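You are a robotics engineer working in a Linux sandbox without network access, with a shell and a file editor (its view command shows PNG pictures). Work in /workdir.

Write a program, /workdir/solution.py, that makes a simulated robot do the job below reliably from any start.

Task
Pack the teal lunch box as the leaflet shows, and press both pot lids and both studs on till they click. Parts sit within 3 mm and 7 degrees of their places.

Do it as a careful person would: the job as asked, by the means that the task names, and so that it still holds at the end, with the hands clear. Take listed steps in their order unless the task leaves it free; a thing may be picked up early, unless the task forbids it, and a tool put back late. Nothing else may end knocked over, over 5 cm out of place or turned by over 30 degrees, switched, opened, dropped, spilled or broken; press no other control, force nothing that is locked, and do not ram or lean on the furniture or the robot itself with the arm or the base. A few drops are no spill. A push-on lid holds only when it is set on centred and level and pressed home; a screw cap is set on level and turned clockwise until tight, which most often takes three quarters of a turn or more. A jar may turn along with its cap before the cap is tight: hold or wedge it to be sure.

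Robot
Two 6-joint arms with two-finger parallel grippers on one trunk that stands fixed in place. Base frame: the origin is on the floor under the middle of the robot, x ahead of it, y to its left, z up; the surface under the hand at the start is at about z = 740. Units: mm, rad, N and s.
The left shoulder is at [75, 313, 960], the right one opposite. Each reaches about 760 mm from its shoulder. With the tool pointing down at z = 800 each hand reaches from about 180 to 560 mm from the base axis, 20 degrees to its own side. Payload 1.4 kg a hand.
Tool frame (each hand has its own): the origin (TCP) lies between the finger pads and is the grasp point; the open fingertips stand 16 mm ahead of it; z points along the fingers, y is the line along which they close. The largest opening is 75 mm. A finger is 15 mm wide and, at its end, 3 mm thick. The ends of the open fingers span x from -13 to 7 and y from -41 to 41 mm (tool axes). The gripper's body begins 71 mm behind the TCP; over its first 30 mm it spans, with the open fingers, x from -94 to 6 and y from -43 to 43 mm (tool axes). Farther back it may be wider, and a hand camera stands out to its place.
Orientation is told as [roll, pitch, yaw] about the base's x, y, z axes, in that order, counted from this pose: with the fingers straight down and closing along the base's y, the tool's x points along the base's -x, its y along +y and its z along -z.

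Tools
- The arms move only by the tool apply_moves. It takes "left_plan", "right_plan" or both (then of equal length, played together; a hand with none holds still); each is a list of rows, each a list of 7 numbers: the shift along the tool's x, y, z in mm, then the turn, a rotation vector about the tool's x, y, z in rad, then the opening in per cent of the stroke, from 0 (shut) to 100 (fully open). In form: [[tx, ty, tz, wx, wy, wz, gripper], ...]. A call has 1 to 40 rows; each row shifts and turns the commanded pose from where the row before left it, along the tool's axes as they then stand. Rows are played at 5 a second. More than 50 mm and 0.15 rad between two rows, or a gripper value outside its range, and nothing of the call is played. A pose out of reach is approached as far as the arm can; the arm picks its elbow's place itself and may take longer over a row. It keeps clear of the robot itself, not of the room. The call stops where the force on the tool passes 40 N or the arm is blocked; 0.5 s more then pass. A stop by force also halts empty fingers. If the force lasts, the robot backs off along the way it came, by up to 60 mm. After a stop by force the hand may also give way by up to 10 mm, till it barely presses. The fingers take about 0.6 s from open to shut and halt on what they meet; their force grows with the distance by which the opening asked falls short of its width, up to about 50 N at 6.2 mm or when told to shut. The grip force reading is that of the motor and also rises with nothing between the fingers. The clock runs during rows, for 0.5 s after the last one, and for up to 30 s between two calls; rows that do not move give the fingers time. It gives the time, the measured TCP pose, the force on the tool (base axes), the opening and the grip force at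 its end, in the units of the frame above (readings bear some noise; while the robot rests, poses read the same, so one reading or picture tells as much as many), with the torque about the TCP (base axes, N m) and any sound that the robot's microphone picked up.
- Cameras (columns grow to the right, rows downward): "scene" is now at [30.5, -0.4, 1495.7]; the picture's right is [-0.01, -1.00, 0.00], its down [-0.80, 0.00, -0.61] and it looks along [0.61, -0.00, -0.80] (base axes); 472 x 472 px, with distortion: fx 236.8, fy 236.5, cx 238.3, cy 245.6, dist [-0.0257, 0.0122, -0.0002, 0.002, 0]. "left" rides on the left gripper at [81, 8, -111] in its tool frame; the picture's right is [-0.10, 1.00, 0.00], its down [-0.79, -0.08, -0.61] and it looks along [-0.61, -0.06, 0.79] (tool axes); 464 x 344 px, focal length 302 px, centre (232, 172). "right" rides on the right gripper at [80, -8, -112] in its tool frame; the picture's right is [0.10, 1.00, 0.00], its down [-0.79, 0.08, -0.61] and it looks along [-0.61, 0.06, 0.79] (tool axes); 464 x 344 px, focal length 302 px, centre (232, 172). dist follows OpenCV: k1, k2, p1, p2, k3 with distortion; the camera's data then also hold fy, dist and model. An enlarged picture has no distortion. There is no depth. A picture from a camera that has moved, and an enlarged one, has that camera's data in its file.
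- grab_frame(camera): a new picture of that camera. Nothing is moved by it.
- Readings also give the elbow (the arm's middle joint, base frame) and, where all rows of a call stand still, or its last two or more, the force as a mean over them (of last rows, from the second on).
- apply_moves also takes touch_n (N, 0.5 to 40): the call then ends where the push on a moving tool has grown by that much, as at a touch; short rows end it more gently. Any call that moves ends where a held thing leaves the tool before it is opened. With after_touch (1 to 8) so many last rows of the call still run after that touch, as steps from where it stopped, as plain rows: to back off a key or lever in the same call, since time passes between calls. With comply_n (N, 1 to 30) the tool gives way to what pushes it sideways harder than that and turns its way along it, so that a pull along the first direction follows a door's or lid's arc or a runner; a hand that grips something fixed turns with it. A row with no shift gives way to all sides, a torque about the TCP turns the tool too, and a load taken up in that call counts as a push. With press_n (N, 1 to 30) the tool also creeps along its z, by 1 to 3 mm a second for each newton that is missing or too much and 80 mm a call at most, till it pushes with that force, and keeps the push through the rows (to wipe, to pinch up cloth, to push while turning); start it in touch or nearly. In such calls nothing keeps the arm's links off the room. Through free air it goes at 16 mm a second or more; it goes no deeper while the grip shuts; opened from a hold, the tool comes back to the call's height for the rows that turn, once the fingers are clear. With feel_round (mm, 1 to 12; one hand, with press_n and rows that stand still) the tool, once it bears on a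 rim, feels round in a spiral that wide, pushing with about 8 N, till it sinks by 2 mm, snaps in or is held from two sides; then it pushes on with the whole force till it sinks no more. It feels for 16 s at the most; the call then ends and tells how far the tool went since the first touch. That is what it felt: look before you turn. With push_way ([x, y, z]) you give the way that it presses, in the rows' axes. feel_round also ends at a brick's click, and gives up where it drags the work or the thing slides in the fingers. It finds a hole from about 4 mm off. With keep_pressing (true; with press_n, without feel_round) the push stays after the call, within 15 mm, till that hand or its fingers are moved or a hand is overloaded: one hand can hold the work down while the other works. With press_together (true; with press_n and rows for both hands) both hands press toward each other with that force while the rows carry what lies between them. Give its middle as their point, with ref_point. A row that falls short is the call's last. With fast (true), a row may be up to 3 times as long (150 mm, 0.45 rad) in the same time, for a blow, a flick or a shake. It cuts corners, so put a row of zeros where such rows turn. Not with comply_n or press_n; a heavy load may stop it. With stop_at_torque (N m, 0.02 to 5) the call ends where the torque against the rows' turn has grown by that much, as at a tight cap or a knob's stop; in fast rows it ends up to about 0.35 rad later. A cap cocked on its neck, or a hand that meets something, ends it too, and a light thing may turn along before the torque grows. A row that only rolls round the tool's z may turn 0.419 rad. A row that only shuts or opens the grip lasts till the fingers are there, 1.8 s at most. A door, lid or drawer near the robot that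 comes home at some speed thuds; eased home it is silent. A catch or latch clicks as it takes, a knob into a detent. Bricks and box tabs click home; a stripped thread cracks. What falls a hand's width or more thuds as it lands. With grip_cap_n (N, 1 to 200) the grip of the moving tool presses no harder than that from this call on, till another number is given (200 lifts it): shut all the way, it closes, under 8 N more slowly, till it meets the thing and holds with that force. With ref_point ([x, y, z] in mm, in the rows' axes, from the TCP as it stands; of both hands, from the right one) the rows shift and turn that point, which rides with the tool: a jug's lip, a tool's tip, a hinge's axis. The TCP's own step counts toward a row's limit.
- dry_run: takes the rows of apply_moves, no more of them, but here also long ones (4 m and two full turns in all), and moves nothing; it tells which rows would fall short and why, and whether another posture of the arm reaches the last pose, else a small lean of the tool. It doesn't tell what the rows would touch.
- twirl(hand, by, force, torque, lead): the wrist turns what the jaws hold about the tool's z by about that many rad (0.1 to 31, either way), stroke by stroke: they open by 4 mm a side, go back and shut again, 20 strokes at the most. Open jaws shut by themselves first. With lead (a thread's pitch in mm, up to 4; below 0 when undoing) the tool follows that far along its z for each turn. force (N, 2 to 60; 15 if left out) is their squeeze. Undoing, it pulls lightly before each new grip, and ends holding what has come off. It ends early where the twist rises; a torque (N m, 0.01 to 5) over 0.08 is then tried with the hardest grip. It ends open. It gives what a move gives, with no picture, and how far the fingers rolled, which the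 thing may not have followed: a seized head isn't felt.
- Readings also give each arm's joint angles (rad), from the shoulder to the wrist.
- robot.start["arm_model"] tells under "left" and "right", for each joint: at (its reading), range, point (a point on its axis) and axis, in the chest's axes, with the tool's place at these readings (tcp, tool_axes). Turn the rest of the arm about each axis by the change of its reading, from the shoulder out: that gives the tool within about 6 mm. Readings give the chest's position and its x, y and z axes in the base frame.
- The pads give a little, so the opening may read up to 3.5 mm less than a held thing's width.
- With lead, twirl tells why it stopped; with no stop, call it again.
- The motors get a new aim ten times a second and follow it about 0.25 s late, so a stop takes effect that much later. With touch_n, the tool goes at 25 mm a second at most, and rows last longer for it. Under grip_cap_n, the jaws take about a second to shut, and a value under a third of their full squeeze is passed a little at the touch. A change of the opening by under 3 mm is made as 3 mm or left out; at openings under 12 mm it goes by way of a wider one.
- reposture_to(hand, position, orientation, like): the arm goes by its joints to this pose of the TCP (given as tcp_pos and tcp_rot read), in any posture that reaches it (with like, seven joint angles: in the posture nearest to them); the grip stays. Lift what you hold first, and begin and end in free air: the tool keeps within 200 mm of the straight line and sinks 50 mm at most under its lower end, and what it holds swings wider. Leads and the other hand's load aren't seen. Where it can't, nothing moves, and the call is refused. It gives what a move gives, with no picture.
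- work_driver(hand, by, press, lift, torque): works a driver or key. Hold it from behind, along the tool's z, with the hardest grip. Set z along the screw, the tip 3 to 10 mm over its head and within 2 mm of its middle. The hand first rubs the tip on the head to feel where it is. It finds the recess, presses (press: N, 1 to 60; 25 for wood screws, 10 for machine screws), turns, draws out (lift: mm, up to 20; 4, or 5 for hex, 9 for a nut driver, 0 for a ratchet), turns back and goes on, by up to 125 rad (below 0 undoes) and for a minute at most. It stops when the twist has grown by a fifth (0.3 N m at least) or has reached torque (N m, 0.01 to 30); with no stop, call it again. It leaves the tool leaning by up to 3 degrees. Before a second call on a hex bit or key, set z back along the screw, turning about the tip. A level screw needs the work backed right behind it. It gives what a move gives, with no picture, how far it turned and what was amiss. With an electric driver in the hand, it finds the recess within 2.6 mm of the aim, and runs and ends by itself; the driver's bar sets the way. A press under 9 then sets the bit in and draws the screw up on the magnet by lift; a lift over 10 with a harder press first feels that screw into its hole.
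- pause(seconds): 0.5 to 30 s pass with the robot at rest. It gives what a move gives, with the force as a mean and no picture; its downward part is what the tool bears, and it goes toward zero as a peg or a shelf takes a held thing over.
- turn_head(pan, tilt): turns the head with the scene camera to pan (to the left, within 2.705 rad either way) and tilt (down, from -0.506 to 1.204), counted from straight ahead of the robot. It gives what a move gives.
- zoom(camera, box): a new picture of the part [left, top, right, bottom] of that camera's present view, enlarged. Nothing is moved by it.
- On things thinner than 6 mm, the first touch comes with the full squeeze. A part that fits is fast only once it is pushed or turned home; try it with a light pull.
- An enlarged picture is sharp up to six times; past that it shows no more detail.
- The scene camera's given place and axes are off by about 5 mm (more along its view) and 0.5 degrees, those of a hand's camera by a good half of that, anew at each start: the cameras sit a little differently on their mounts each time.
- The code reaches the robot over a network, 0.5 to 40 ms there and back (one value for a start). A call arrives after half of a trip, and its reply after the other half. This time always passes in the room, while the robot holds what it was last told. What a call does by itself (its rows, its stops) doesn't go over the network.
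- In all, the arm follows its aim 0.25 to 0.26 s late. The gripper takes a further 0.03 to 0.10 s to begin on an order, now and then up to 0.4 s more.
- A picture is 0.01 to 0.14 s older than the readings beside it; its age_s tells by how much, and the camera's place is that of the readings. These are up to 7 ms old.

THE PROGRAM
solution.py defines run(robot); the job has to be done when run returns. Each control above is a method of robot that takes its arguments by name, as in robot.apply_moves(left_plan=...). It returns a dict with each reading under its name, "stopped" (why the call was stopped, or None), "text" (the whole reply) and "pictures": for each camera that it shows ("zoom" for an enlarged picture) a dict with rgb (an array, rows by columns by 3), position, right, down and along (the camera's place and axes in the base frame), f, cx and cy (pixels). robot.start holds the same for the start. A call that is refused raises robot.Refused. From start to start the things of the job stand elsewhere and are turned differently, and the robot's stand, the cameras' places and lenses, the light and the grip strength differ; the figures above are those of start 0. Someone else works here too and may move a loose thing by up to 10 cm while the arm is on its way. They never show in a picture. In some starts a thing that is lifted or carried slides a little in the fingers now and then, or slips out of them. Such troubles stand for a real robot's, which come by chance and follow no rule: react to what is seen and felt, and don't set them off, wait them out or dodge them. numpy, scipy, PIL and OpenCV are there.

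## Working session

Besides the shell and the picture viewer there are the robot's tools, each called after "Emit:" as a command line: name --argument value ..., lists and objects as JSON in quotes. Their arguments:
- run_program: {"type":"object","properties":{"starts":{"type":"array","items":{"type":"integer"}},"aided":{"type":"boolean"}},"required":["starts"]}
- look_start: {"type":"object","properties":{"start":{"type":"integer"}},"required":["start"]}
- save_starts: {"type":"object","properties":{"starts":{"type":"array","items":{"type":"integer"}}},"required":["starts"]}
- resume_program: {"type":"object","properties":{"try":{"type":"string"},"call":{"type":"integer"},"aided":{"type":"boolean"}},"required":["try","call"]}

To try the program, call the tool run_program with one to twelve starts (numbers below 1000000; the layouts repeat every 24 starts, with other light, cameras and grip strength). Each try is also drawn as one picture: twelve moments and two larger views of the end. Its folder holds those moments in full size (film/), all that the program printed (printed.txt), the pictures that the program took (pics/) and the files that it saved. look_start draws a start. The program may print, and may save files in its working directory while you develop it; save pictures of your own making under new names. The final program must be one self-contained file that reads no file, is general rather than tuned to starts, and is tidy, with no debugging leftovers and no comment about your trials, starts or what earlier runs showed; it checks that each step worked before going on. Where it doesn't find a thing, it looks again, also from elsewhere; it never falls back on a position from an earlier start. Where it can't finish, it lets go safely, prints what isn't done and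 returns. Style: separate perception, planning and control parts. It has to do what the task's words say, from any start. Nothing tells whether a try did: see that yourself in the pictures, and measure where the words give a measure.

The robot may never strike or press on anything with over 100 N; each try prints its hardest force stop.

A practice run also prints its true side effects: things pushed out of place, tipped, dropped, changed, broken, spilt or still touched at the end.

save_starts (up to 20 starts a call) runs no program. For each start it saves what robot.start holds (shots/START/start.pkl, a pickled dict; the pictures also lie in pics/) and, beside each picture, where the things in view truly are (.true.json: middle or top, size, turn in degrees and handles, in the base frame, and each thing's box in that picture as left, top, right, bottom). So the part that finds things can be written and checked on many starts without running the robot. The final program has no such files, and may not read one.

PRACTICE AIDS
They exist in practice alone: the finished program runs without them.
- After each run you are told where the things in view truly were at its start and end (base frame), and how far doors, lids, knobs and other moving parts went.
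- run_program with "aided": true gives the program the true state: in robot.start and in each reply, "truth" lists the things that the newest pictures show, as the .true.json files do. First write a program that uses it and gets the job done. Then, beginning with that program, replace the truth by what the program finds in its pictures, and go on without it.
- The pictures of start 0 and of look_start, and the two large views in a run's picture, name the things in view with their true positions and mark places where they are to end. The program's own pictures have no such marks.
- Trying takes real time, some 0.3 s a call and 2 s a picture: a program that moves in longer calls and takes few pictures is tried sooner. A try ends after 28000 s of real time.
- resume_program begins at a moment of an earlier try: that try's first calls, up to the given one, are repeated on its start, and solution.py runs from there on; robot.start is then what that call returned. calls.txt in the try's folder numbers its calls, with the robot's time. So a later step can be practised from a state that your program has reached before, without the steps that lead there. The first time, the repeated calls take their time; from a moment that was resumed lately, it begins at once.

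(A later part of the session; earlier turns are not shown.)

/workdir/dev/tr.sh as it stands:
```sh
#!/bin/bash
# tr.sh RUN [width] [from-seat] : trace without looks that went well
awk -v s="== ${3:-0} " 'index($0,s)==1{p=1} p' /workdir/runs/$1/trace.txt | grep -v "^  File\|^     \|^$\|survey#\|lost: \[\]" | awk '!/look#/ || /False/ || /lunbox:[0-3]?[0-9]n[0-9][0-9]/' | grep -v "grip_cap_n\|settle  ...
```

```bash
cd /workdir; cat src/i_job.py src/h_arm.py
```

```text
# ----------------------------------------------------------------------------------------------
# Control: the job, step by step
# ----------------------------------------------------------------------------------------------

class Job:
    ATTEMPTS = 10  # for any one step

    def __init__(self, robot):
        self.robot, self.world = robot, World()
        self.arms = {hand: Arm(robot, hand) for hand in HANDS}
        self.eyes = Eyes(robot, self.world)
        self.planner = Planner(self.world, {hand: arm.mount for hand, arm in self.arms.items()})
        self.done = {}  # seat: the thing that is in it
        self.leeway = dict.fromkeys(LEAFLET, 1.8)  # mm, for a part that nothing guides; it grows with each try

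    def do(self):
        """Tells whether all seats were filled; either way the hands end empty and clear."""
        finished = (self.persist(self.prepare) and all(self.persist(self.fill, seat) for seat in CONTENTS)
                    and self.persist(self.review) and all(self.persist(self.fill, seat) for seat in LEAFLET))
        self.persist(self.retire)
        return finished

    def persist(self, step, *arguments):
        """Repeat a step till it tells that it has worked."""
        troubled = False
        for _ in range(self.ATTEMPTS):
            try:
                if troubled:
                    self.recover()
                troubled = False
                if step(*arguments):
                    return True
            except Trouble as trouble:
                print(f"Trying again: {trouble}")
                troubled = True
        return False

    def recover(self):
        """Get both hands clear of all things, and empty unless they are seen to hold their load; then look anew."""
        for arm in self.arms.values():
            if arm.load is None and not arm.opening:
                arm.open(arm.width + 10)
            self.rise(arm)
            if arm.load is not None and (arm.dropped or arm.width < min(3.0, arm.load.width - 4)):
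                arm.load.lose(arm.pose)
                arm.load = None
            if arm.load is not None and arm.load not in self.eyes.look(arm):
                self.put_aside(arm)
        self.survey()

    def retire(self):
        for arm in self.arms.values():
            if arm.load is not None:
                self.put_aside(arm)
        self.clear()
        return True

    # Getting about

    def travel(self, arm, goal):
        """Bring the hand above a pose, clear of all things."""
        if arm.load is None:
            arm.opening = STROKE
        arm.move(*self.planner.route(arm.hand, arm.pose, goal, arm.load), rest=1)

    def rise(self, arm):
        arm.move(self.planner.route(arm.hand, arm.pose, arm.pose, arm.load)[0], stride=18)

    def clear(self, but=None):
        for arm in self.arms.values():
            if arm is not but and gap(arm.pose, arm.park)[0] > 60:
                self.travel(arm, arm.park)

    def use(self, hand):
        self.clear(but=self.arms[hand])
        return self.arms[hand]

    def use_nearer(self, point):
        return self.use("left" if point[1] > 0 else "right")

    # Looking

    def prepare(self):
        """Find the things, and learn the arms' errors from the box. Tells whether that stood still meanwhile."""
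        box = self.world.box
        self.world.forget()
        for arm in self.arms.values():
            arm.mount.forget()
        self.eyes.face_table()
        self.survey()
        before = box.pose
        if before is None or not all(self.calibrate(self.use(hand)) for hand in reversed(HANDS)):
            return False
        self.survey()
        if box.pose is None or np.any(np.array(gap(box.pose, before)) > (6.0, 3.0)):
            return False
        self.scout(self.world.things)
        return True

    def calibrate(self, arm):
        """Tells whether the hand has seen the box from several sides."""
        views = (self.regard(arm, self.world.box.pose[:3, 3], 250, roll, gauge=True) for roll in (0.0, 1.2, -1.2))
        return sum(self.world.box in seen for seen in views) >= 2

    def survey(self):
        self.clear()
        self.eyes.survey()

    def regard(self, arm, point, distance, roll=0.0, across=(0, 0, 0), gauge=False):
        """Look at a point with a hand's camera. Gives the known things that are seen."""
        viewpoint = self.planner.viewpoint(arm.hand, point, distance, roll, across)
        if viewpoint is None:
            return set()
        self.travel(arm, viewpoint)
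        return self.eyes.look(arm, gauge)

    def scout(self, things):
        """Search the table with the hands' cameras while any of the things is lost."""
        spots = [thing.spot for thing in things if thing.pose is None and thing.spot is not None]
        for point in spots + self.planner.lookouts():
            if any(thing.pose is None for thing in things):
                self.regard(self.use_nearer(point), point, 280)
                Search(self.world, self.eyes.last).find(self.world.lost())

    def find(self, thing, hints):
        """Look for a thing that the last picture did not bear out: in that picture, then from elsewhere."""
        thing.lose(hints[0].pose)
        Search(self.world, self.eyes.last, hints=hints).find([thing])
        if thing.pose is None:
            self.regard(self.use_nearer(thing.spot), thing.spot, 260)
            Search(self.world, self.eyes.last, hints=hints).find([thing])
        if thing.pose is not None:
            self.eyes.missed.discard(thing)

    def review(self):
        """Look at the loose food once more, and count it as not yet packed till it is found to sit right."""
        for seat in [seat for seat in self.done if not seat.entry]:
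            self.world.unpack(self.done.pop(seat))
            self.allow(seat)
        self.clear()
        self.eyes.inspect(self.world.box)
        for thing in [thing for thing, fit in self.eyes.fits.items() if thing.kind.soft and fit.quality < 0.35]:
            self.find(thing, [Guess(thing.pose, LYING_LEVEL, 0.15)])
        return True

    def watch(self, arm, *things):
        """Look, and make sure that the load and those things are seen, and that nothing has gone from its place."""
        seen = self.eyes.look(arm)
        self.eyes.missed |= set(things) - seen - self.eyes.unclear
        if arm.load not in seen:
            raise Trouble(f"the {arm.load} is not seen in the fingers")
        if self.eyes.missed:
            raise Trouble(f"the {next(iter(self.eyes.missed))} is not where it was")

    # Filling a seat

    def goal(self, seat):
        if self.world.box.pose is None:
            raise Trouble("the lunch box is not found")
        return self.world.box.pose @ (seat.pose if seat.base is None else self.done[seat.base].packed @ seat.pose)

    def fill(self, seat):
        """Bring a part one leg nearer to a seat. Tells whether one is in it."""
        if not self.filled(seat):
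            self.carry(seat)
        return self.filled(seat)

    def filled(self, seat):
        for thing in self.world.loose(seat.kind):
            if seat not in self.done and (thing.clicked if seat.snap else self.sits(thing, seat)):
                thing.pose = thing.pose if self.sits(thing, seat) else self.goal(seat)
                self.world.pack(thing)
                self.done[seat], self.eyes.unclear, self.planner.failures = thing, set(), []
        return seat in self.done

    def sits(self, thing, seat):
        if thing.pose is None:
            return False
        distance, angle = gap(thing.pose, thing.kind.likest(self.goal(seat), thing.pose))
        return distance < (4.0 if seat.entry else self.leeway[seat]) and angle < 5.0

    def allow(self, seat):
        self.leeway[seat] = min(self.leeway[seat] + 0.2, 2.8)

    def carry(self, seat):
        arm, direct = next((arm for arm in self.arms.values() if arm.load is not None), None), True
        if arm is None:
            thing, leg = self.choose(seat)
            arm, direct = self.use(leg.hand), leg.direct and not (seat.snap and abs(leg.skew) > 8)
            if not self.take(arm, thing, leg):
                return
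        turned = self.planner.put_down(arm.hand, arm.load, self.goal(seat)) if direct else None
        if turned is None or not self.put_in(arm, seat, turned):
            spot, handover = self.planner.change_of_grip(arm.hand, arm.load, self.goal(seat))
            if handover is None:
                self.set_down(arm, spot)
            else:
                self.hand_over(arm, handover)

    def choose(self, seat):
        """The part that is best taken for a seat, and how."""
        free = self.world.loose(seat.kind)
        if self.eyes.missed or any(thing.pose is None for thing in free):
            self.survey()
        if all(thing.pose is None for thing in free):
            self.scout(free[:1])
        legs = [(thing, self.planner.first_leg(thing, self.goal(seat))) for thing in free if thing.pose is not None]
        legs = [(thing, leg) for thing, leg in legs if leg is not None]
        if not legs:
            self.allow(seat)
            raise Trouble(f"no {seat} is found that can be taken")
        return min(legs, key=lambda item: item[1].cost)

    def take(self, arm, thing, leg):
        """Pick a thing up; but not if, from near by, it lies otherwise than was planned for."""
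        planned = thing.pose
        self.travel(arm, leg.tool(planned))
        if thing not in self.eyes.look(arm) | self.eyes.unclear:
            self.planner.failures.append(leg.tool(planned))
            self.find(thing, [Guess(planned, LYING_LEVEL, 0.15)])
            if thing.pose is not None and max(gap(thing.pose, thing.kind.likest(planned, thing.pose))) < 6:
                self.eyes.unclear.add(thing)
            return False
        if self.eyes.missed or max(gap(thing.pose, planned)) > 10 or self.eyes.reconsider(thing):
            return False
        target = leg.tool(thing.pose)
        arm.opening = self.planner.opening(target, leg.width + leg.spare, thing, least=6)
        self.planner.failures.append(target)  # till it has worked
        thing.handled = True
        arm.settle(within_reach(arm.mount, raised(target, arm.height(target) - 8)), 2.0)
        self.seize(arm, thing, leg)
        up = (arm.pose @ thing.grip @ inverse(thing.pose))[:3, 2]
        arm.move([shift(*12 * up) @ arm.pose], stride=6)
        self.rise(arm)
        self.planner.failures.pop()
        self.watch(arm)
        return True

    def seize(self, arm, thing, leg):
        """From just short of a thing, bring the fingers about it and shut them."""
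        target = leg.tool(thing.pose)
        arm.move([target], stride=12)
        arm.settle(target, 1.5)
        if apply(thing.pose, thing.kind.corners)[:, 2].max() < self.world.ground(thing.pose[:3, 3]) + 6:
            arm.move([raised(target, -5)], stride=3, free=False)  # a plate lies so low that the tips must touch down
        lag = nudged(np.eye(4), difference(inverse(target) @ arm.pose, np.eye(4)) * (1, 0, 1, 0, 1, 0))
        arm.shut(thing.kind.squeeze)
        swing = leg.swing * np.clip((arm.width + 1.5 - leg.width) / (leg.spare + 1e-6), 0, 1)  # as much as is left
        grip = inverse(askew(thing.pose @ leg.grasp, 0, swing) @ lag) @ thing.pose
        if leg.skew:
            arm.move([tipped(thing, arm.pose, grip)], stride=4, free=False)
        if not leg.width - (15 if thing.kind.soft else 5.5) < arm.width < leg.width + 3 + leg.spare:
            raise Trouble(f"the fingers did not close on the {thing}")
        aslant = thing.kind is DIVIDER or slant(thing.pose) > 2 or leg.spare > 0
        thing.grip, thing.spread, thing.width, arm.load = grip, HELD + TURNED * aslant, leg.width, thing

    def hand_over(self, giver, leg):
        """Pass the load to the other hand, in the air."""
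        thing, taker = giver.load, self.arms[leg.hand]
        self.travel(giver, leg.offer)
        self.watch(giver)
        grip, taken_from = thing.grip, thing.pose
        self.travel(taker, giver.pose @ grip @ leg.grasp @ shift(0, 0, -BACK_OFF))
        thing.pose, thing.spread, thing.grip = giver.pose @ grip, OFFERED, None
        try:
            for distance in (55, 25):
                taker.settle(thing.pose @ leg.grasp @ shift(0, 0, -distance), 2.0)
                if thing not in self.eyes.look(taker, partner=giver):
                    raise Trouble(f"the {thing} is not seen by the hand that is to take it")
            taker.open(leg.width + PASSING + 2)
            self.seize(taker, thing, leg)
        finally:
            keeper, other = (giver, taker) if taker.load is None else (taker, giver)
            if keeper is giver:
                thing.grip, thing.spread = grip, HELD + TURNED
                self.planner.failed_handovers += 1
            thing.pose, other.load = taken_from, None
            other.open(max(other.opening, other.width + PASSING))
            other.move([other.pose @ shift(0, 0, -BACK_OFF)], stride=12)
        self.clear(but=taker)
        self.watch(taker)

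    def put_aside(self, arm):
        self.set_down(arm, self.planner.change_of_grip(arm.hand, arm.load, arm.load.pose)[0])

    def set_down(self, arm, spot):
        """Put the load on a free spot of the table; with none that suits it, as it comes."""
        spot = None if spot is None else self.planner.put_down(arm.hand, arm.load, spot)
        spot = self.planner.anyhow(arm.load) if spot is None else spot
        self.travel(arm, spot @ inverse(arm.load.grip))
        self.eyes.look(arm)
        target = spot @ inverse(arm.load.grip)
        arm.settle(raised(target, 8), 2.0)
        arm.move([raised(target, 0.5)], stride=4, free=False)
        self.let_go(arm, spot[2, 3])

    def put_in(self, arm, seat, turned):
        """Bring the load into its seat and let it go. Tells whether it went in."""
        thing, above = arm.load, seat.entry + 5 if seat.entry else 36

        def target(height=0.0):
            return raised(thing.kind.likest(self.goal(seat), turned) @ inverse(thing.grip), height)

        self.travel(arm, turned @ inverse(thing.grip))
        self.watch(arm, self.world.box)
        arm.settle(target(arm.height(target()) - 6), 2.0)
        for scatter in (1.0, 1.5, 2.0):
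            arm.move([target(above)], stride=12)
            self.watch(arm)
            arm.settle(target(above), 1.5)
            if arm.insert(target(seat.snap), seat.entry - seat.snap, scatter) if seat.entry else self.place(arm, target):
                thing.clicked = seat.snap > 0 and arm.press(target())
                self.allow(seat)
                self.let_go(arm, self.goal(seat)[2, 3])
                return True
            thing.spread = HELD + TURNED
        self.planner.failures.append(target())
        self.rise(arm)
        return False

    def place(self, arm, target):
        """Lower a load with room about it to its target, by sight. Tells whether it is down."""
        arm.move([target(1.5)], stride=8, free=False)
        if arm.height(target()) > 6.5:
            return False
        for tolerance in (0.8, 0.9, 1.0, 1.2, 1.5):
            self.eyes.look(arm, grip=False)
            if arm.miss(target(1.5), 0.2) < tolerance:
                break
            arm.hop(target(1.5), free=arm.height(target()) > 1.0)
        return True

    def let_go(self, arm, level):
        """Open the fingers, rise, and see how the thing lies; its origin should be at that level."""
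        thing = arm.load
        left_at = arm.pose @ thing.grip
        resting = raised(levelled(left_at), level - left_at[2, 3])
        thing.pose, thing.spread, thing.grip, arm.load = resting, LET_GO, None, None
        arm.open(self.planner.opening(arm.pose, thing.width, thing, least=4))
        self.rise(arm)
        if thing.kind is ICE_PACK:  # end on, as the head sees it, a raised end does not show
            seen = thing in self.regard(arm, resting[:3, 3], 230, across=resting[:3, 0])
            seen = seen and self.eyes.fits[thing].quality > 0.65
        else:
            self.clear()
            seen = thing in self.eyes.inspect(thing)
        if not seen and not thing.clicked:
            self.find(thing, [Guess(resting, LYING_LEVEL, 0.15), Guess(left_at, LYING_ANYHOW, 0.05)])


def run(robot):
    job = Job(robot)
    if not job.do():
        print("Not done:", ", ".join(str(seat) for seat in LEAFLET if seat not in job.done))


# ----------------------------------------------------------------------------------------------
# Control: one arm
# ----------------------------------------------------------------------------------------------

class Trouble(Exception):
    """A step went otherwise than planned."""


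class Arm:
    """Moves one tool to true poses."""

    STILL = np.zeros(6)
    ASIDES = np.array([(0, 0, 0), (0.7, 0.9, 0), (-0.7, -0.9, 0), (-0.9, 0.6, 0.6), (0.9, -0.6, -0.6),
                       (0, 1.8, 0), (0, -1.8, 0)])  # mm along the load's x and y, and degrees about the upright

    def __init__(self, robot, hand):
        self.robot, self.hand, self.load, self.opening = robot, hand, None, STROKE
        self.clicked = self.dropped = False  # since the fingers were shut
        self.note(robot.start)
        self.aim, self.doubt = self.reading, 1.0  # the commanded pose, and its variance over that of the arm's lag
        self.given_eye = inverse(self.reading) @ given_pose(robot.start["pictures"][hand])
        self.mount = ArmMount(hand, self.given_eye)
        side = 1 if hand == "left" else -1
        self.park = shift(190, 520 * side, 1020) @ spin(EZ, 35 * side) @ pose(DOWN)

    def note(self, reply):
        R = Rotation.from_euler("xyz", reply[self.hand + "_tcp_rot"]).as_matrix()
        self.reading, self.width = pose(R @ DOWN, reply[self.hand + "_tcp_pos"]), reply[self.hand + "_gripper_width"]
        self.force = reply[self.hand + "_ft_force"]
        self.clicked |= any(sound in str(reply.get("heard")) for sound in ("snap", "click"))
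        self.dropped |= "left the tool" in str(reply.get("stopped"))

    @property
    def pose(self):
        return self.mount.tool(self.mount.kinematics.joints(self.reading))

    @property
    def gape(self):
        """How far the fingers are apart; the pads give a little on what they hold."""
        return self.width + (self.load is not None)

    def play(self, steps, free=False, **options):
        """Run steps of the tool at the present opening. In free air, the readings tell where the aim lies."""
        for first in range(0, len(steps), 40):
            rows = [[*map(float, step), float(100 * self.opening / STROKE)] for step in steps[first:first + 40]]
            try:
                reply = self.robot.apply_moves(**{self.hand + "_plan": rows}, **options)
            except self.robot.Refused as refusal:
                raise Trouble(f"a move was refused: {refusal}") from refusal
            self.note(reply)
            for row in rows:
                self.aim = self.aim @ nudged(np.eye(4), np.array(row[:6]))
            if reply["stopped"] or gap(self.aim, self.reading)[0] > (15 if free else 70):
                self.aim, self.doubt = self.reading, 9.0
            elif free:
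                gain = self.doubt / (self.doubt + 1)
                self.aim, self.doubt = between(self.aim, self.reading, gain), gain + 0.15
            if reply["stopped"] and not options:
                raise Trouble(f"the {self.hand} arm was stopped: {reply['stopped']}")
            if "out of reach" in reply["text"]:
                self.aim, self.doubt = self.reading, 9.0
                raise Trouble(f"the {self.hand} arm does not reach there")
        return reply

    def move(self, *stretches, stride=45.0, rest=0, free=True):
        """Pass through stretches of poses, each in even rows of at most stride mm."""
        path = [self.aim]
        for stretch in stretches:
            poses = path[-1:] + [self.mount.reading(T) for T in stretch]
            lengths = [max(gap(A, B)[0] / stride, gap(A, B)[1] / 7.5) + 1e-6 for A, B in itertools.pairwise(poses)]
            run = np.r_[0, np.cumsum(lengths)]
            if run[-1] > 0.05 or stretch is stretches[-1]:
                marks = np.linspace(0, run[-1], 1 + int(np.ceil(run[-1])))[1:]
                for index in np.interp(marks, run, np.arange(len(poses))):
                    before = min(int(index), len(poses) - 2)
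                    path.append(between(poses[before], poses[before + 1], index - before))
        steps = [difference(inverse(A) @ B, np.eye(4)) for A, B in itertools.pairwise(path)]
        return self.play(steps + [self.STILL] * rest, free)

    def lowest(self, T):
        """The points of the load, or else of the pads, that are lowest with the tool at T."""
        if self.load is None:
            return np.array([(x, y * self.gape, PINCH) for x in (-10, 10) for y in (-0.5, 0.5)])
        points = apply(self.load.grip, self.load.kind.corners)
        heights = apply(T, points)[:, 2]
        return points[heights < heights.min() + 4]

    def lag(self, T):
        """Where the lowest points are, from where T has them."""
        points = self.lowest(T)
        return apply(self.pose, points) - apply(T, points)

    def miss(self, T, height_counts=0.5):
        return np.linalg.norm(self.lag(T) * (1, 1, height_counts), axis=1).max()

    def height(self, T):
        return self.lag(T)[:, 2].mean()

    def settle(self, T, tolerance, stride=25.0):
        """Go straight to a pose, and correct until the readings are within the tolerance."""
        for _ in range(4):
            if self.miss(T) < tolerance:
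                break
            self.move([T], stride=stride)

    def hop(self, T, free=True):
        """Come down on a near pose from above: the joints stick on a short way, and after they have borne a push."""
        self.move([raised(T, 9)], [T], stride=8, free=free)

    def lower(self, T, level, entry):
        """Go down from a level over T, in short steps about the entry. Tells whether the load got well in."""
        while level > -1 and self.height(T) < level + (5.5 if self.force[2] > 3 else 9):
            step = min(11 if level < entry - 10 and self.height(T) < level + 3 else 4, level + 2)
            level -= step
            self.move([raised(T, level)], stride=step / 1.9, free=False)
        return self.height(T) < max(3.5, 0.37 * entry)

    def insert(self, T, entry, scatter):
        """Lower a close-fitting load to T; where it lands on an edge, try a little aside. Tells whether it is down."""
        for count, (x, y, yaw) in enumerate(self.ASIDES * (scatter, scatter, 1)):
            middle = T @ self.load.grip
            aside = nudged(middle, np.r_[middle[:3, :2] @ (x, y), 0, 0, np.radians(yaw)]) @ inverse(self.load.grip)
            level = self.height(T)
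            for hops in range(2 * (count > 0)):
                if not hops or self.miss(raised(aside, level), 0.0) > 1.3:
                    self.hop(raised(aside, level + 4))
            if self.lower(aside, level, entry):
                return True
        return False

    def open(self, opening):
        self.opening = min(opening, STROKE)
        self.play([self.STILL])

    def shut(self, squeeze):
        self.opening, self.clicked, self.dropped = 0.0, False, False
        self.play([self.STILL], grip_cap_n=squeeze)
        self.play([self.STILL])

    def press(self, T):
        """Bear down below T, harder step by step, till something clicks; then ease off. Tells whether it clicked."""
        with contextlib.suppress(Trouble):  # a stop by force ends the push
            for depth in (*range(4, 24, 4), *range(26, 60, 6)):
                if not self.clicked and self.force[2] < 30:
                    self.move([raised(T, -depth)], stride=2 + depth // 24, free=False)
        self.move([raised(T, max(self.height(T), 0) + 0.5)], stride=8, free=False)
        return self.clicked
```

```bash
cd /workdir; cat src/g_plan.py
```

```text
# ----------------------------------------------------------------------------------------------
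# Planning: grasps, stopovers, routes and viewpoints
# ----------------------------------------------------------------------------------------------

OPEN_TO_TAKE, OPEN_TO_RETAKE, OPEN_TO_LEAVE = 8.0, 2.5, 1.0  # the least room for the fingers beyond the thing's width
PASSING, BACK_OFF = 12.0, 100.0  # when a thing changes hands: the same room, and how far a hand draws back


def finger_points():
    """Points through both fingers: x, y beyond the opening, z, the side, and how far out in the finger (0 to 1)."""
    points = []
    for z in (16, 13, 10, 6, 2, -2, -6, -10, -15, -21, -28, -35, -42, -50):
        x0, x1, y0, y1 = (np.interp(-z, -FINGER[:, 0], column) for column in FINGER.T[1:])
        for x in np.linspace(x0, x1, 2 + int((x1 - x0) / (4.5 if z > -20 else 12))):
            points += [(x, side * (y0 + out * (y1 - y0)), z, side, out) for out in (0, 0.5, 1) for side in (-1, 1)]
    return np.float32(points)


FINGER_POINTS = finger_points()
BODY_POINTS = np.vstack([surface_points(PALM, 22), surface_points(CAMERA, 22), WRIST], dtype=np.float32)


def swept_fingers(widths, openings):
    """For each grip, points through the room that the fingers sweep from the opening to the width."""
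    widths, openings = np.float32(widths)[:, None], np.float32(openings)[:, None]
    points = np.tile(FINGER_POINTS[:, :3], (len(widths), 1, 1))
    points[..., 1] += FINGER_POINTS[:, 3] * (widths + FINGER_POINTS[:, 4] * (openings - widths)) / 2
    return points


HAND_POINTS = np.vstack([swept_fingers([0], [STROKE])[0], BODY_POINTS])


def carried(poses, points):
    """The points in each of the poses."""
    poses = np.float32(poses)
    return points @ poses[:, :3, :3].transpose(0, 2, 1) + poses[:, None, :3, 3]


def crowding(terrain, tools, widths, spare):
    """A cost for tool poses that grows as the hand comes near anything, and is infinite if it touches."""
    swept = swept_fingers(widths, np.minimum(widths + spare, STROKE))
    tight, near, wide = terrain.clearance(carried(tools, swept), (0, 1, 2))
    body, = terrain.clearance(carried(tools, BODY_POINTS))
    cost = 0.12 * np.clip(4 - tight, 0, 5) + 1.2 * (near < -0.3) + 0.4 * (wide < -0.3) + 0.04 * np.clip(20 - body, 0, 20)
    return np.where((tight > -0.3) & (body > 4), cost + 2.0 * (wide < -20) * (spare > OPEN_TO_LEAVE), np.inf)


@dataclass(eq=False)
class Grasps:
    """Ways to hold a kind of thing, as the tool's poses in its axes; its symmetries give the rest."""
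    poses: np.ndarray
    widths: np.ndarray
    costs: np.ndarray


def pinch_offsets(half):
    """Where the pads may bear on a face that reaches so far from its middle."""
    if half < 12:
        offsets = [0, max(8.5 - half, half - 5), max(10 - half, half - 5), max(half - 3.5, 0)]
    else:
        offsets = [0, half - 5, half - 10, half - 15] + ([12, 40] if half > 60 else [])
    return {way * offset for offset in offsets for way in (-1, 1)}


@cache
def grasps_of(kind):
    halves, axes, found = np.array(kind.size) / 2, np.eye(3), []
    tip = np.array([(x, 0, z - PINCH) for z, *xs in FINGER[:5, :3] for x in xs])
    for closing in {2: (0, 1, 2), 4: (0, 2), ROUND: (0,)}[kind.sides]:
        across = [k for k in range(3) if k != closing]
        offsets = [pinch_offsets(halves[k]) if kind.sides != ROUND or k == 2 else {0.0} for k in across]
        for angle in np.radians(np.arange(0, 360, 7.5)) if kind.size[closing] < STROKE - 6 else ():
            along = np.cos(angle) * axes[across[0]] + np.sin(angle) * axes[across[1]]
            R = np.array([np.cross(axes[closing], along), axes[closing], along]).T
            for pinch in np.array(list(itertools.product(*offsets))) @ axes[across]:
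                margins = np.maximum(halves - np.abs(pinch), 0)[across]
                bite = (halves - ((pinch + tip @ R.T) * np.sign(pinch)).min(axis=0))[across].min()
                if (pinch * along).max() < 0.01 and bite > 1.3 and (np.count_nonzero(pinch) < 2 or margins.min() > 9
                                                                    or halves.max() > 60):
                    depth = min(margins.min(), 14) + 16 - PINCH
                    edge_on = kind.size[closing] < 6  # the camera cannot tell how a plate sits that is held by its faces
                    found.append((pose(R, pinch) @ shift(0, 0, -PINCH), kind.size[closing],
                                  0.07 * (21 - depth) + 4.0 * edge_on))
    poses, widths, costs = map(np.array, zip(*found))
    hand = np.concatenate([swept_fingers(widths + 10, widths + 10)[:, ::3], np.tile(BODY_POINTS, (len(widths), 1, 1))], 1)
    points, free = carried(poses, hand), np.ones(len(poses), bool)
    for solid, _ in kind.solids:
        low, high = solid.corners.min(axis=0) - 1, solid.corners.max(axis=0) + 1
        free &= ~((points > low) & (points < high)).all(axis=2).any(axis=1)
    return Grasps(poses[free], widths[free], costs[free])


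def held(thing):
    """The one grasp in which a thing is held."""
    return Grasps(inverse(thing.grip)[None], np.array([thing.width]), np.zeros(1))


def askew(tools, skew, swing):
    """Tool poses turned about the pads for more reach, so that these meet a thing's faces at an angle.

    Skew tips the pads, and the thing will tip to meet them; swing turns them about the upright.
    """
    pads = tools @ shift(0, 0, PINCH) @ spin(EX, skew)
    pads[..., :3, :3] = turn(EZ * np.radians(swing)) @ pads[..., :3, :3]
    return pads @ shift(0, 0, -PINCH)


def tipped(thing, tool, grip):
    """The tool shifted so that a thing in skewed pads can tip over its foot to meet them."""
    pinch = apply(tool, PINCH * EZ)
    foot = np.r_[pinch[:2], apply(thing.pose, thing.kind.corners)[:, 2].min()]
    return shift(*(foot - apply(tool @ grip @ inverse(thing.pose), foot)) * (1, 1, 0)) @ tool


def room_between(width, tools, widths):
    """The room left between a hand at an opening and the other hand, in each of its poses in the first one's axes."""
    tips = carried(tools, swept_fingers(widths, widths + PASSING + 2)[:, ::2])
    body, room = carried(tools, BODY_POINTS), np.full(len(tools), np.inf)
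    pieces = [np.vstack(pair) for pair in zip(fingers(width), fingers(width + PASSING))]
    for solid, margin in [(Solid(piece), 0) for piece in pieces] + [(Solid(piece), 12) for piece in (PALM, CAMERA, WRIST)]:
        room = np.min([room, solid.distance(tips).min(axis=1) - margin, solid.distance(body).min(axis=1) - 12], axis=0)
    return room


def strain(mount, tools, middle):
    """A cost for tool poses that grows with the lean, the weight's lever and nearness to the arm's limits."""
    cost, down = np.full(len(tools), np.inf), np.flatnonzero(tools[:, 2, 2] < -np.cos(np.radians(58)))
    tools = tools[down]
    ease = np.minimum(mount.ease(tools), mount.ease(raised(tools, 70)) + 0.4)
    arm = np.linalg.norm((tools[:, :2, 3] + PINCH * tools[:, :2, 2] - middle[:2]), axis=1)
    lean = np.arccos(np.clip(-tools[:, 2, 2], 0, 1))
    cost[down] = np.where(ease > 0, 1.5 * (1 - np.minimum(ease, 1)) ** 2 + 0.8 * lean ** 2 + 0.025 * arm, np.inf)
    return cost


@dataclass(eq=False)
class Leg:
    """One carry: the hand, its pose in the thing's axes, and whether it goes right to the goal."""
    hand: str
    grasp: np.ndarray
    width: float
    cost: float
    direct: bool = False
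    skew: float = 0.0
    swing: float = 0.0
    offer: np.ndarray = None  # the pose of the other tool, if that hands the thing over

    @property
    def spare(self):
        return 0.4 * abs(self.skew) + 0.6 * abs(self.swing)

    def tool(self, T):
        """Where the tool takes the thing in that pose."""
        return askew(T @ self.grasp, self.skew, self.swing)


class Planner:
    LEG_COST, HANDOVER_COST, FAILURE_COST = 3.0, 9.0, 1.5
    SLANTS = sorted(itertools.product(range(-24, 25, 4), (0,)), key=np.linalg.norm) + [
        (skew, swing * way) for swing in (20, 28, 34, 40) for skew in (0, 4, -4) for way in (-1, 1)]  # best first
    OFFERS = np.array([pose(R) for R in Rotation.random(3000, random_state=0).as_matrix()])
    COLUMNS = [cylinder(80, (TABLE, 1250), centre=(60, y)) for y in (-300, 300)]  # the arms' bases
    BOUNDS = [block((-60, 166), both(1700), (TABLE, 918)), block((775, 900), both(1700), (TABLE, 1100))]  # robot, wall
    CLEARANCE = 20.0  # under the hand and its load on the way

    def __init__(self, world, mounts):
        self.world, self.mounts = world, mounts
        self.failures, self.failed_handovers = [], 0  # failures: the tool's poses in which taking or putting went wrong

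    def terrain(self, but=None, columns=True):
        return self.world.terrain(but, [COUNTER + self.world.middle, *self.BOUNDS, *self.COLUMNS * columns])

    def rate(self, kind, T, terrain, spare, grasps=None, hands=HANDS, slant=(0, 0)):
        """For a thing in a pose: the cost of each grasp, by hand, symmetry and grasp."""
        grasps = grasps or grasps_of(kind)
        tools = askew(((T @ kind.symmetries)[:, None] @ grasps.poses).reshape(-1, 4, 4), *slant)
        costs = np.array([strain(self.mounts[hand], tools, T[:3, 3]) for hand in hands])
        for failure in self.failures:
            unlike = np.sum(((tools - failure)[:, :3] / (0.4, 0.4, 0.4, 20)) ** 2, axis=(1, 2))
            costs += self.FAILURE_COST * np.exp(-unlike)
        widths, useful = np.tile(grasps.widths, len(kind.symmetries)), np.flatnonzero(np.isfinite(costs).any(axis=0))
        for part in np.array_split(useful, 1 + len(useful) // 300):
            costs[:, part] += crowding(terrain, tools[part], widths[part], spare)
        return costs.reshape(len(hands), len(kind.symmetries), -1)

    def first_leg(self, thing, goal):
        """The first carry of the cheapest way to the goal, with changes of grip on the table or in the air; or None."""
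        roomy = self.first_leg_with(OPEN_TO_TAKE, thing, goal)
        if roomy is not None and roomy.cost < 2 * self.LEG_COST:
            return roomy
        tight = self.first_leg_with(OPEN_TO_RETAKE, thing, goal)
        return roomy if tight is None or (roomy is not None and roomy.cost < tight.cost + self.LEG_COST) else tight

    def first_leg_with(self, spare, thing, goal):
        kind, terrain, grasps = thing.kind, self.terrain(but=thing), grasps_of(thing.kind)
        direct, slants, taking = self.rate(kind, goal, terrain, OPEN_TO_LEAVE).min(axis=1), [], []
        for skew, swing in self.SLANTS:
            size, toll = abs(skew) + abs(swing), 0.15 * abs(skew) + 0.4 * abs(swing)
            if not taking or (np.min(taking, axis=(0, 2)) + direct).min() > 2.0 + 0.1 * size + toll:
                costs = self.rate(kind, thing.pose, terrain, spare + 0.4 * size, slant=(skew, swing))
                taking.append(costs + grasps.costs * (1 + size / 3) + toll)
                slants.append((skew, swing))
        taking = np.array(taking)
        start = taking.min(axis=(0, 2))
        total = start + direct
        if total.min() > start.min() + self.LEG_COST + 1:
            onward = self.ways_on(thing, terrain, direct)[0]
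            total = start + onward
            for hand, grasp in np.array(np.unravel_index(start.argsort(axis=None)[:40], start.shape)).T:
                passed = self.handover(HANDS[hand], thing, grasps.poses[grasp], grasps.widths[grasp], onward,
                                       total.min() - start[hand, grasp] if np.isfinite(start[hand, grasp]) else 0)
                if passed is not None:
                    total[hand, grasp] = start[hand, grasp] + passed.cost
        if not np.isfinite(total.min()):
            return None
        hand, grasp = np.unravel_index(total.argmin(), total.shape)
        slant, symmetry = np.unravel_index(taking[:, hand, :, grasp].argmin(), (len(slants), len(kind.symmetries)))
        return Leg(HANDS[hand], kind.symmetries[symmetry] @ grasps.poses[grasp], grasps.widths[grasp], total.min(),
                   total.min() >= (start + direct)[hand, grasp], *slants[slant])

    def ways_on(self, thing, terrain, direct):
        """The cost of the rest of the way, with up to two stopovers: for each hand and grasp, and from each stopover."""
        poses, costs = self.stopovers(thing, terrain)
        flat = costs.reshape(len(poses), direct.size)
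        taking = flat + np.tile(grasps_of(thing.kind).costs, len(HANDS)) + self.LEG_COST
        onward = direct.ravel()
        for _ in range(2):
            rest = (taking + onward).min(axis=1)
            onward = np.minimum(onward, (flat + rest[:, None]).min(axis=0, initial=np.inf))
        return onward.reshape(direct.shape), rest

    def change_of_grip(self, hand, thing, goal):
        """The best way on for a held thing: a free spot to put it on, and a handover if that is better. Or None."""
        terrain = self.terrain()
        onward, rest = self.ways_on(thing, terrain, self.rate(thing.kind, goal, terrain, OPEN_TO_LEAVE).min(axis=1))
        poses, costs = self.stopovers(thing, terrain, held(thing), [hand])
        costs = costs.ravel() + np.minimum(rest, 100)
        best = costs.min(initial=np.inf)
        return (poses[costs.argmin()] if np.isfinite(best) else None,
                self.handover(hand, thing, inverse(thing.grip), thing.width, onward, best))

    def handover(self, hand, thing, grasp, width, onward, limit):
        """The best leg that begins with the other hand taking a thing from this one, if it costs less than the limit."""
        taker, kind, grasps, best = 1 - HANDS.index(hand), thing.kind, grasps_of(thing.kind), None
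        tools = (inverse(grasp) @ kind.symmetries)[:, None] @ grasps.poses
        toll = self.HANDOVER_COST + self.LEG_COST * self.failed_handovers
        costs = np.where(tools[..., 2, 2] < -0.15, toll + grasps.costs + onward[taker], np.inf)
        order = np.array(np.unravel_index(costs.argsort(axis=None), costs.shape))[:, :(costs < limit).sum()]
        for symmetries, picks in np.array_split(order[:, :1200], 8, axis=1) if thing.may_tip else ():
            if len(picks) and costs[symmetries[0], picks[0]] < limit:
                room = room_between(width, tools[symmetries, picks], grasps.widths[picks])
                rated = np.where(room > 2.5, costs[symmetries, picks] + 0.1 * np.clip(10 - room, 0, 10) ** 2, np.inf)
                for k in rated.argsort()[:8]:
                    if rated[k] < limit and (offer := self.offer(hand, tools[symmetries[k], picks[k]])) is not None:
                        best, limit = Leg(HANDS[taker], kind.symmetries[symmetries[k]] @ grasps.poses[picks[k]],
                                          grasps.widths[picks[k]], rated[k], offer=offer), rated[k]
        return best

    def offer(self, hand, other):
        """A pose of a tool in free air for which the other tool can be at that pose from it; or None."""
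        giving = shift(400, 0, 970) @ self.OFFERS
        worth = np.full(len(giving), np.inf)
        for name, tools in zip((hand, HANDS[1 - HANDS.index(hand)]), (giving, giving @ other)):
            mount, inward = self.mounts[name], tools[:, 1, 2] * (-1 if name == "left" else 1)
            worth = np.min([worth, mount.ease(tools), mount.ease(tools @ shift(0, 0, -BACK_OFF)), 3 * (inward - 0.4),
                            3 * (0.45 - tools[:, 2, 2])], axis=0)
        return giving[worth.argmax()] if worth.max() > 0.3 else None

    def stopovers(self, thing, terrain, grasps=None, hands=HANDS):
        """Poses on free spots of the table, and the cost of each grasp there by hand."""
        kind, grasps, poses, costs = thing.kind, grasps or grasps_of(thing.kind), [], []
        spots, bare = self.free_spots(terrain, kind.radius), Terrain()
        for rest in kind.rests if thing.may_tip else kind.rests[:1]:
            tools = (rest @ kind.symmetries)[:, None] @ grasps.poses
            symmetry, grasp = np.nonzero(tools[..., 2, 2] < -np.cos(np.radians(58)))
            tools, rest = tools[symmetry, grasp] @ np.eye(4), kind.standing(rest, TABLE)
            tight = crowding(bare, shift(450, 0, rest[2, 3]) @ tools, grasps.widths[grasp], OPEN_TO_TAKE)
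            tools, grasp, tight = (a[np.isfinite(tight)] for a in (tools, grasp, tight))
            upright_round = kind.sides == ROUND and abs(rest[2, 2]) > 0.5
            for spot, yaw in itertools.product(spots, range(0, 1 if upright_round else 360, 30)):
                T = shift(*spot, 0) @ spin(EZ, yaw)
                placed, cost = raised(T @ tools, rest[2, 3]), np.full((len(hands), len(grasps.costs)), np.inf)
                for row, hand in zip(cost, hands):
                    each = strain(self.mounts[hand], placed, T[:3, 3]) + tight + 0.15 / kind.steadiness(rest)
                    useful = np.flatnonzero(np.isfinite(each))
                    blocked = terrain.clearance(carried(placed[useful], BODY_POINTS[::3]))[0] < 12
                    np.minimum.at(row, grasp[useful[~blocked]], each[useful[~blocked]])
                poses.append(T @ rest)
                costs.append(cost)
        return poses, np.float32(costs).reshape(len(poses), len(hands), len(grasps.costs))

    def free_spots(self, terrain, radius):
        """Up to three places on the bare table, apart from each other, with the most room about them."""
        room = cv2.distanceTransform(np.uint8(terrain.maps[-1] < TABLE + 1), cv2.DIST_L2, 3)
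        grid = [np.array([x, y]) for x in range(250, 420, 10) for y in np.arange(-380, 381, 10) + self.world.middle[1]]
        spots = []

        def worth(spot):
            space = room[tuple(np.int32(spot - Terrain.CORNER))] - radius
            return min(space, 50) - 0.04 * abs(spot[1]) - 0.05 * abs(spot[0] - 330) if space > 8 else -np.inf

        for spot in sorted(grid, key=worth, reverse=True):
            if len(spots) < 3 and worth(spot) > -np.inf and all(np.linalg.norm(spot - s) > 110 for s in spots):
                spots.append(spot)
        return spots

    def put_down(self, hand, thing, goal):
        """The goal in that turn among a held thing's symmetries which suits the hand best, or None."""
        costs = self.rate(thing.kind, goal, self.terrain(), OPEN_TO_LEAVE, held(thing), [hand]).ravel()
        return goal @ thing.kind.symmetries[costs.argmin()] if np.isfinite(costs.min()) else None

    def anyhow(self, thing):
        """The pose in which a held thing meets a free spot of the table when the tool points down."""
        spot = next(iter(self.free_spots(self.terrain(), thing.kind.radius)), (300, self.world.middle[1]))
        T = shift(*spot, TABLE + 17) @ pose(DOWN) @ thing.grip
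        return max(T, thing.kind.standing(T, TABLE), key=lambda T: T[2, 3])

    def opening(self, tool, width, thing, least):
        """The widest useful opening of the fingers about a thing that keeps them off its neighbours."""
        openings = np.minimum(width + np.array([22, 18, 14, 11, 8, 6, 4]).clip(least), STROKE)
        swept = carried(np.tile(tool, (len(openings), 1, 1)), swept_fingers(np.full(len(openings), width), openings))
        tight, near = self.terrain(but=thing).clearance(swept, (0, 1))
        free = np.flatnonzero(near > min(tight[-1], 1.0) - 1.0)
        return openings[free[0] if len(free) else -1]

    def route(self, hand, start, goal, load=None):
        """Stretches of poses that lead low but clear from start to above the goal: up, over by the joints, down."""
        mount, terrain = self.mounts[hand], self.terrain(columns=False)
        points = [HAND_POINTS]
        if load is not None:
            points += [np.float32(apply(load.grip, load.kind.skin))]
        points = np.vstack(points)

        def lifts(poses):
            return np.maximum(self.CLEARANCE - terrain.clearance(carried(poses, points))[0], 0)

        first, last = (within_reach(mount, raised(T, lift)) for T, lift in zip((start, goal), lifts([start, goal])))
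        a, b, best = mount.joints(first), mount.joints(last), None
        shares = np.linspace(0, 1, 3 + int(np.abs(b - a).max() / 0.03))
        for bulge in (0, 0.3, 0.6, 1.0):
            inward = bulge * (HOME - (a + b) / 2) * (0, 1, 1, 1, 1, 0)
            poses = np.array([mount.tool(a + (b - a) * s + 4 * s * (1 - s) * inward) for s in shares])
            poses = poses if load is None else kept_level(mount, poses, shares)
            needed = maximum_filter1d(lifts(poses), 5)
            poses[:, 2, 3] += arch(shares, needed)
            worth = min(mount.ease(poses).min(), -0.1) - needed.max() / 1000 - bulge / 20
            if best is None or worth > best[0]:
                best = worth, poses
            if worth > -0.2:
                break
        return [[best[1][0]], list(best[1]), [last]]

    def lookouts(self):
        """Points to look at in order to see the whole table."""
        return [np.array([x, self.world.middle[1] + y, TABLE]) for y in (420, 140, -140, -420) for x in (250, 430, 610)]

    def viewpoint(self, hand, point, distance, roll, across):
        """A free tool pose from which the hand's camera looks at a point, best square to a direction; or None."""
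        mount, poses, costs = self.mounts[hand], [], []
        for yaw, lean, farther in itertools.product(range(-180, 180, 15), range(-45, 46, 15), (1, 1.25, 1.5)):
            T = spin(EZ, yaw) @ spin(EY, -lean) @ pose(DOWN)
            sight = unit(T[:3, :3] @ (-0.45, 0, 0.89))
            poses.append(pose(T[:3, :3], point - distance * farther * sight - T[:3, :3] @ mount.eye[:3, 3]))
            costs.append(abs(lean) / 50 + 3 * farther + 9 * abs(sight @ across))
        poses = np.array(poses)
        clearance, = self.terrain().clearance(carried(poses, HAND_POINTS))
        eyes = carried(poses, mount.eye[None, :3, 3])[:, 0]
        costs = costs + np.abs(mount.kinematics.joints(poses)[:, 5] - roll)
        costs[(mount.ease(poses) < 0.4) | (clearance < 55) | (eyes[:, 0] < min(point[0], 200))] = np.inf
        return poses[costs.argmin()] if np.isfinite(costs.min()) else None


def within_reach(mount, T):
    """T, drawn a little towards the arm's base if it is too far for the arm."""
    inward = unit((mount.kinematics.base - T[:3, 3]) * (1, 1, 0))
    return next((near for step in range(0, 25, 3) if mount.ease(near := shift(*inward * step) @ T) > -0.1), T)


def arch(xs, heights):
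    """The lowest line over the heights that never dips."""
    points = np.c_[np.r_[xs, xs[0], xs[-1]], np.r_[heights, -1, -1]]
    top = np.sort([k for k in ConvexHull(points).vertices if k < len(xs)])
    return np.interp(xs, xs[top], heights[top])


def kept_level(mount, poses, shares):
    """The poses turned so that a load tips no more on the way than it must, if the arm can follow that."""
    level = poses.copy()
    for T, share in zip(level, shares):
        up = unit((1 - share) * poses[0, 2, :3] + share * poses[-1, 2, :3])
        T[:3, :3] = turn_onto(T[:3, :3] @ up, EZ) @ T[:3, :3]
    return level if mount.ease(level).min() > min(mount.ease(poses).min(), 0.1) - 0.1 else poses
```

```bash
cd /workdir; dev/tr.sh 028_start15 170 | head -90
```

```text
(no output)
```

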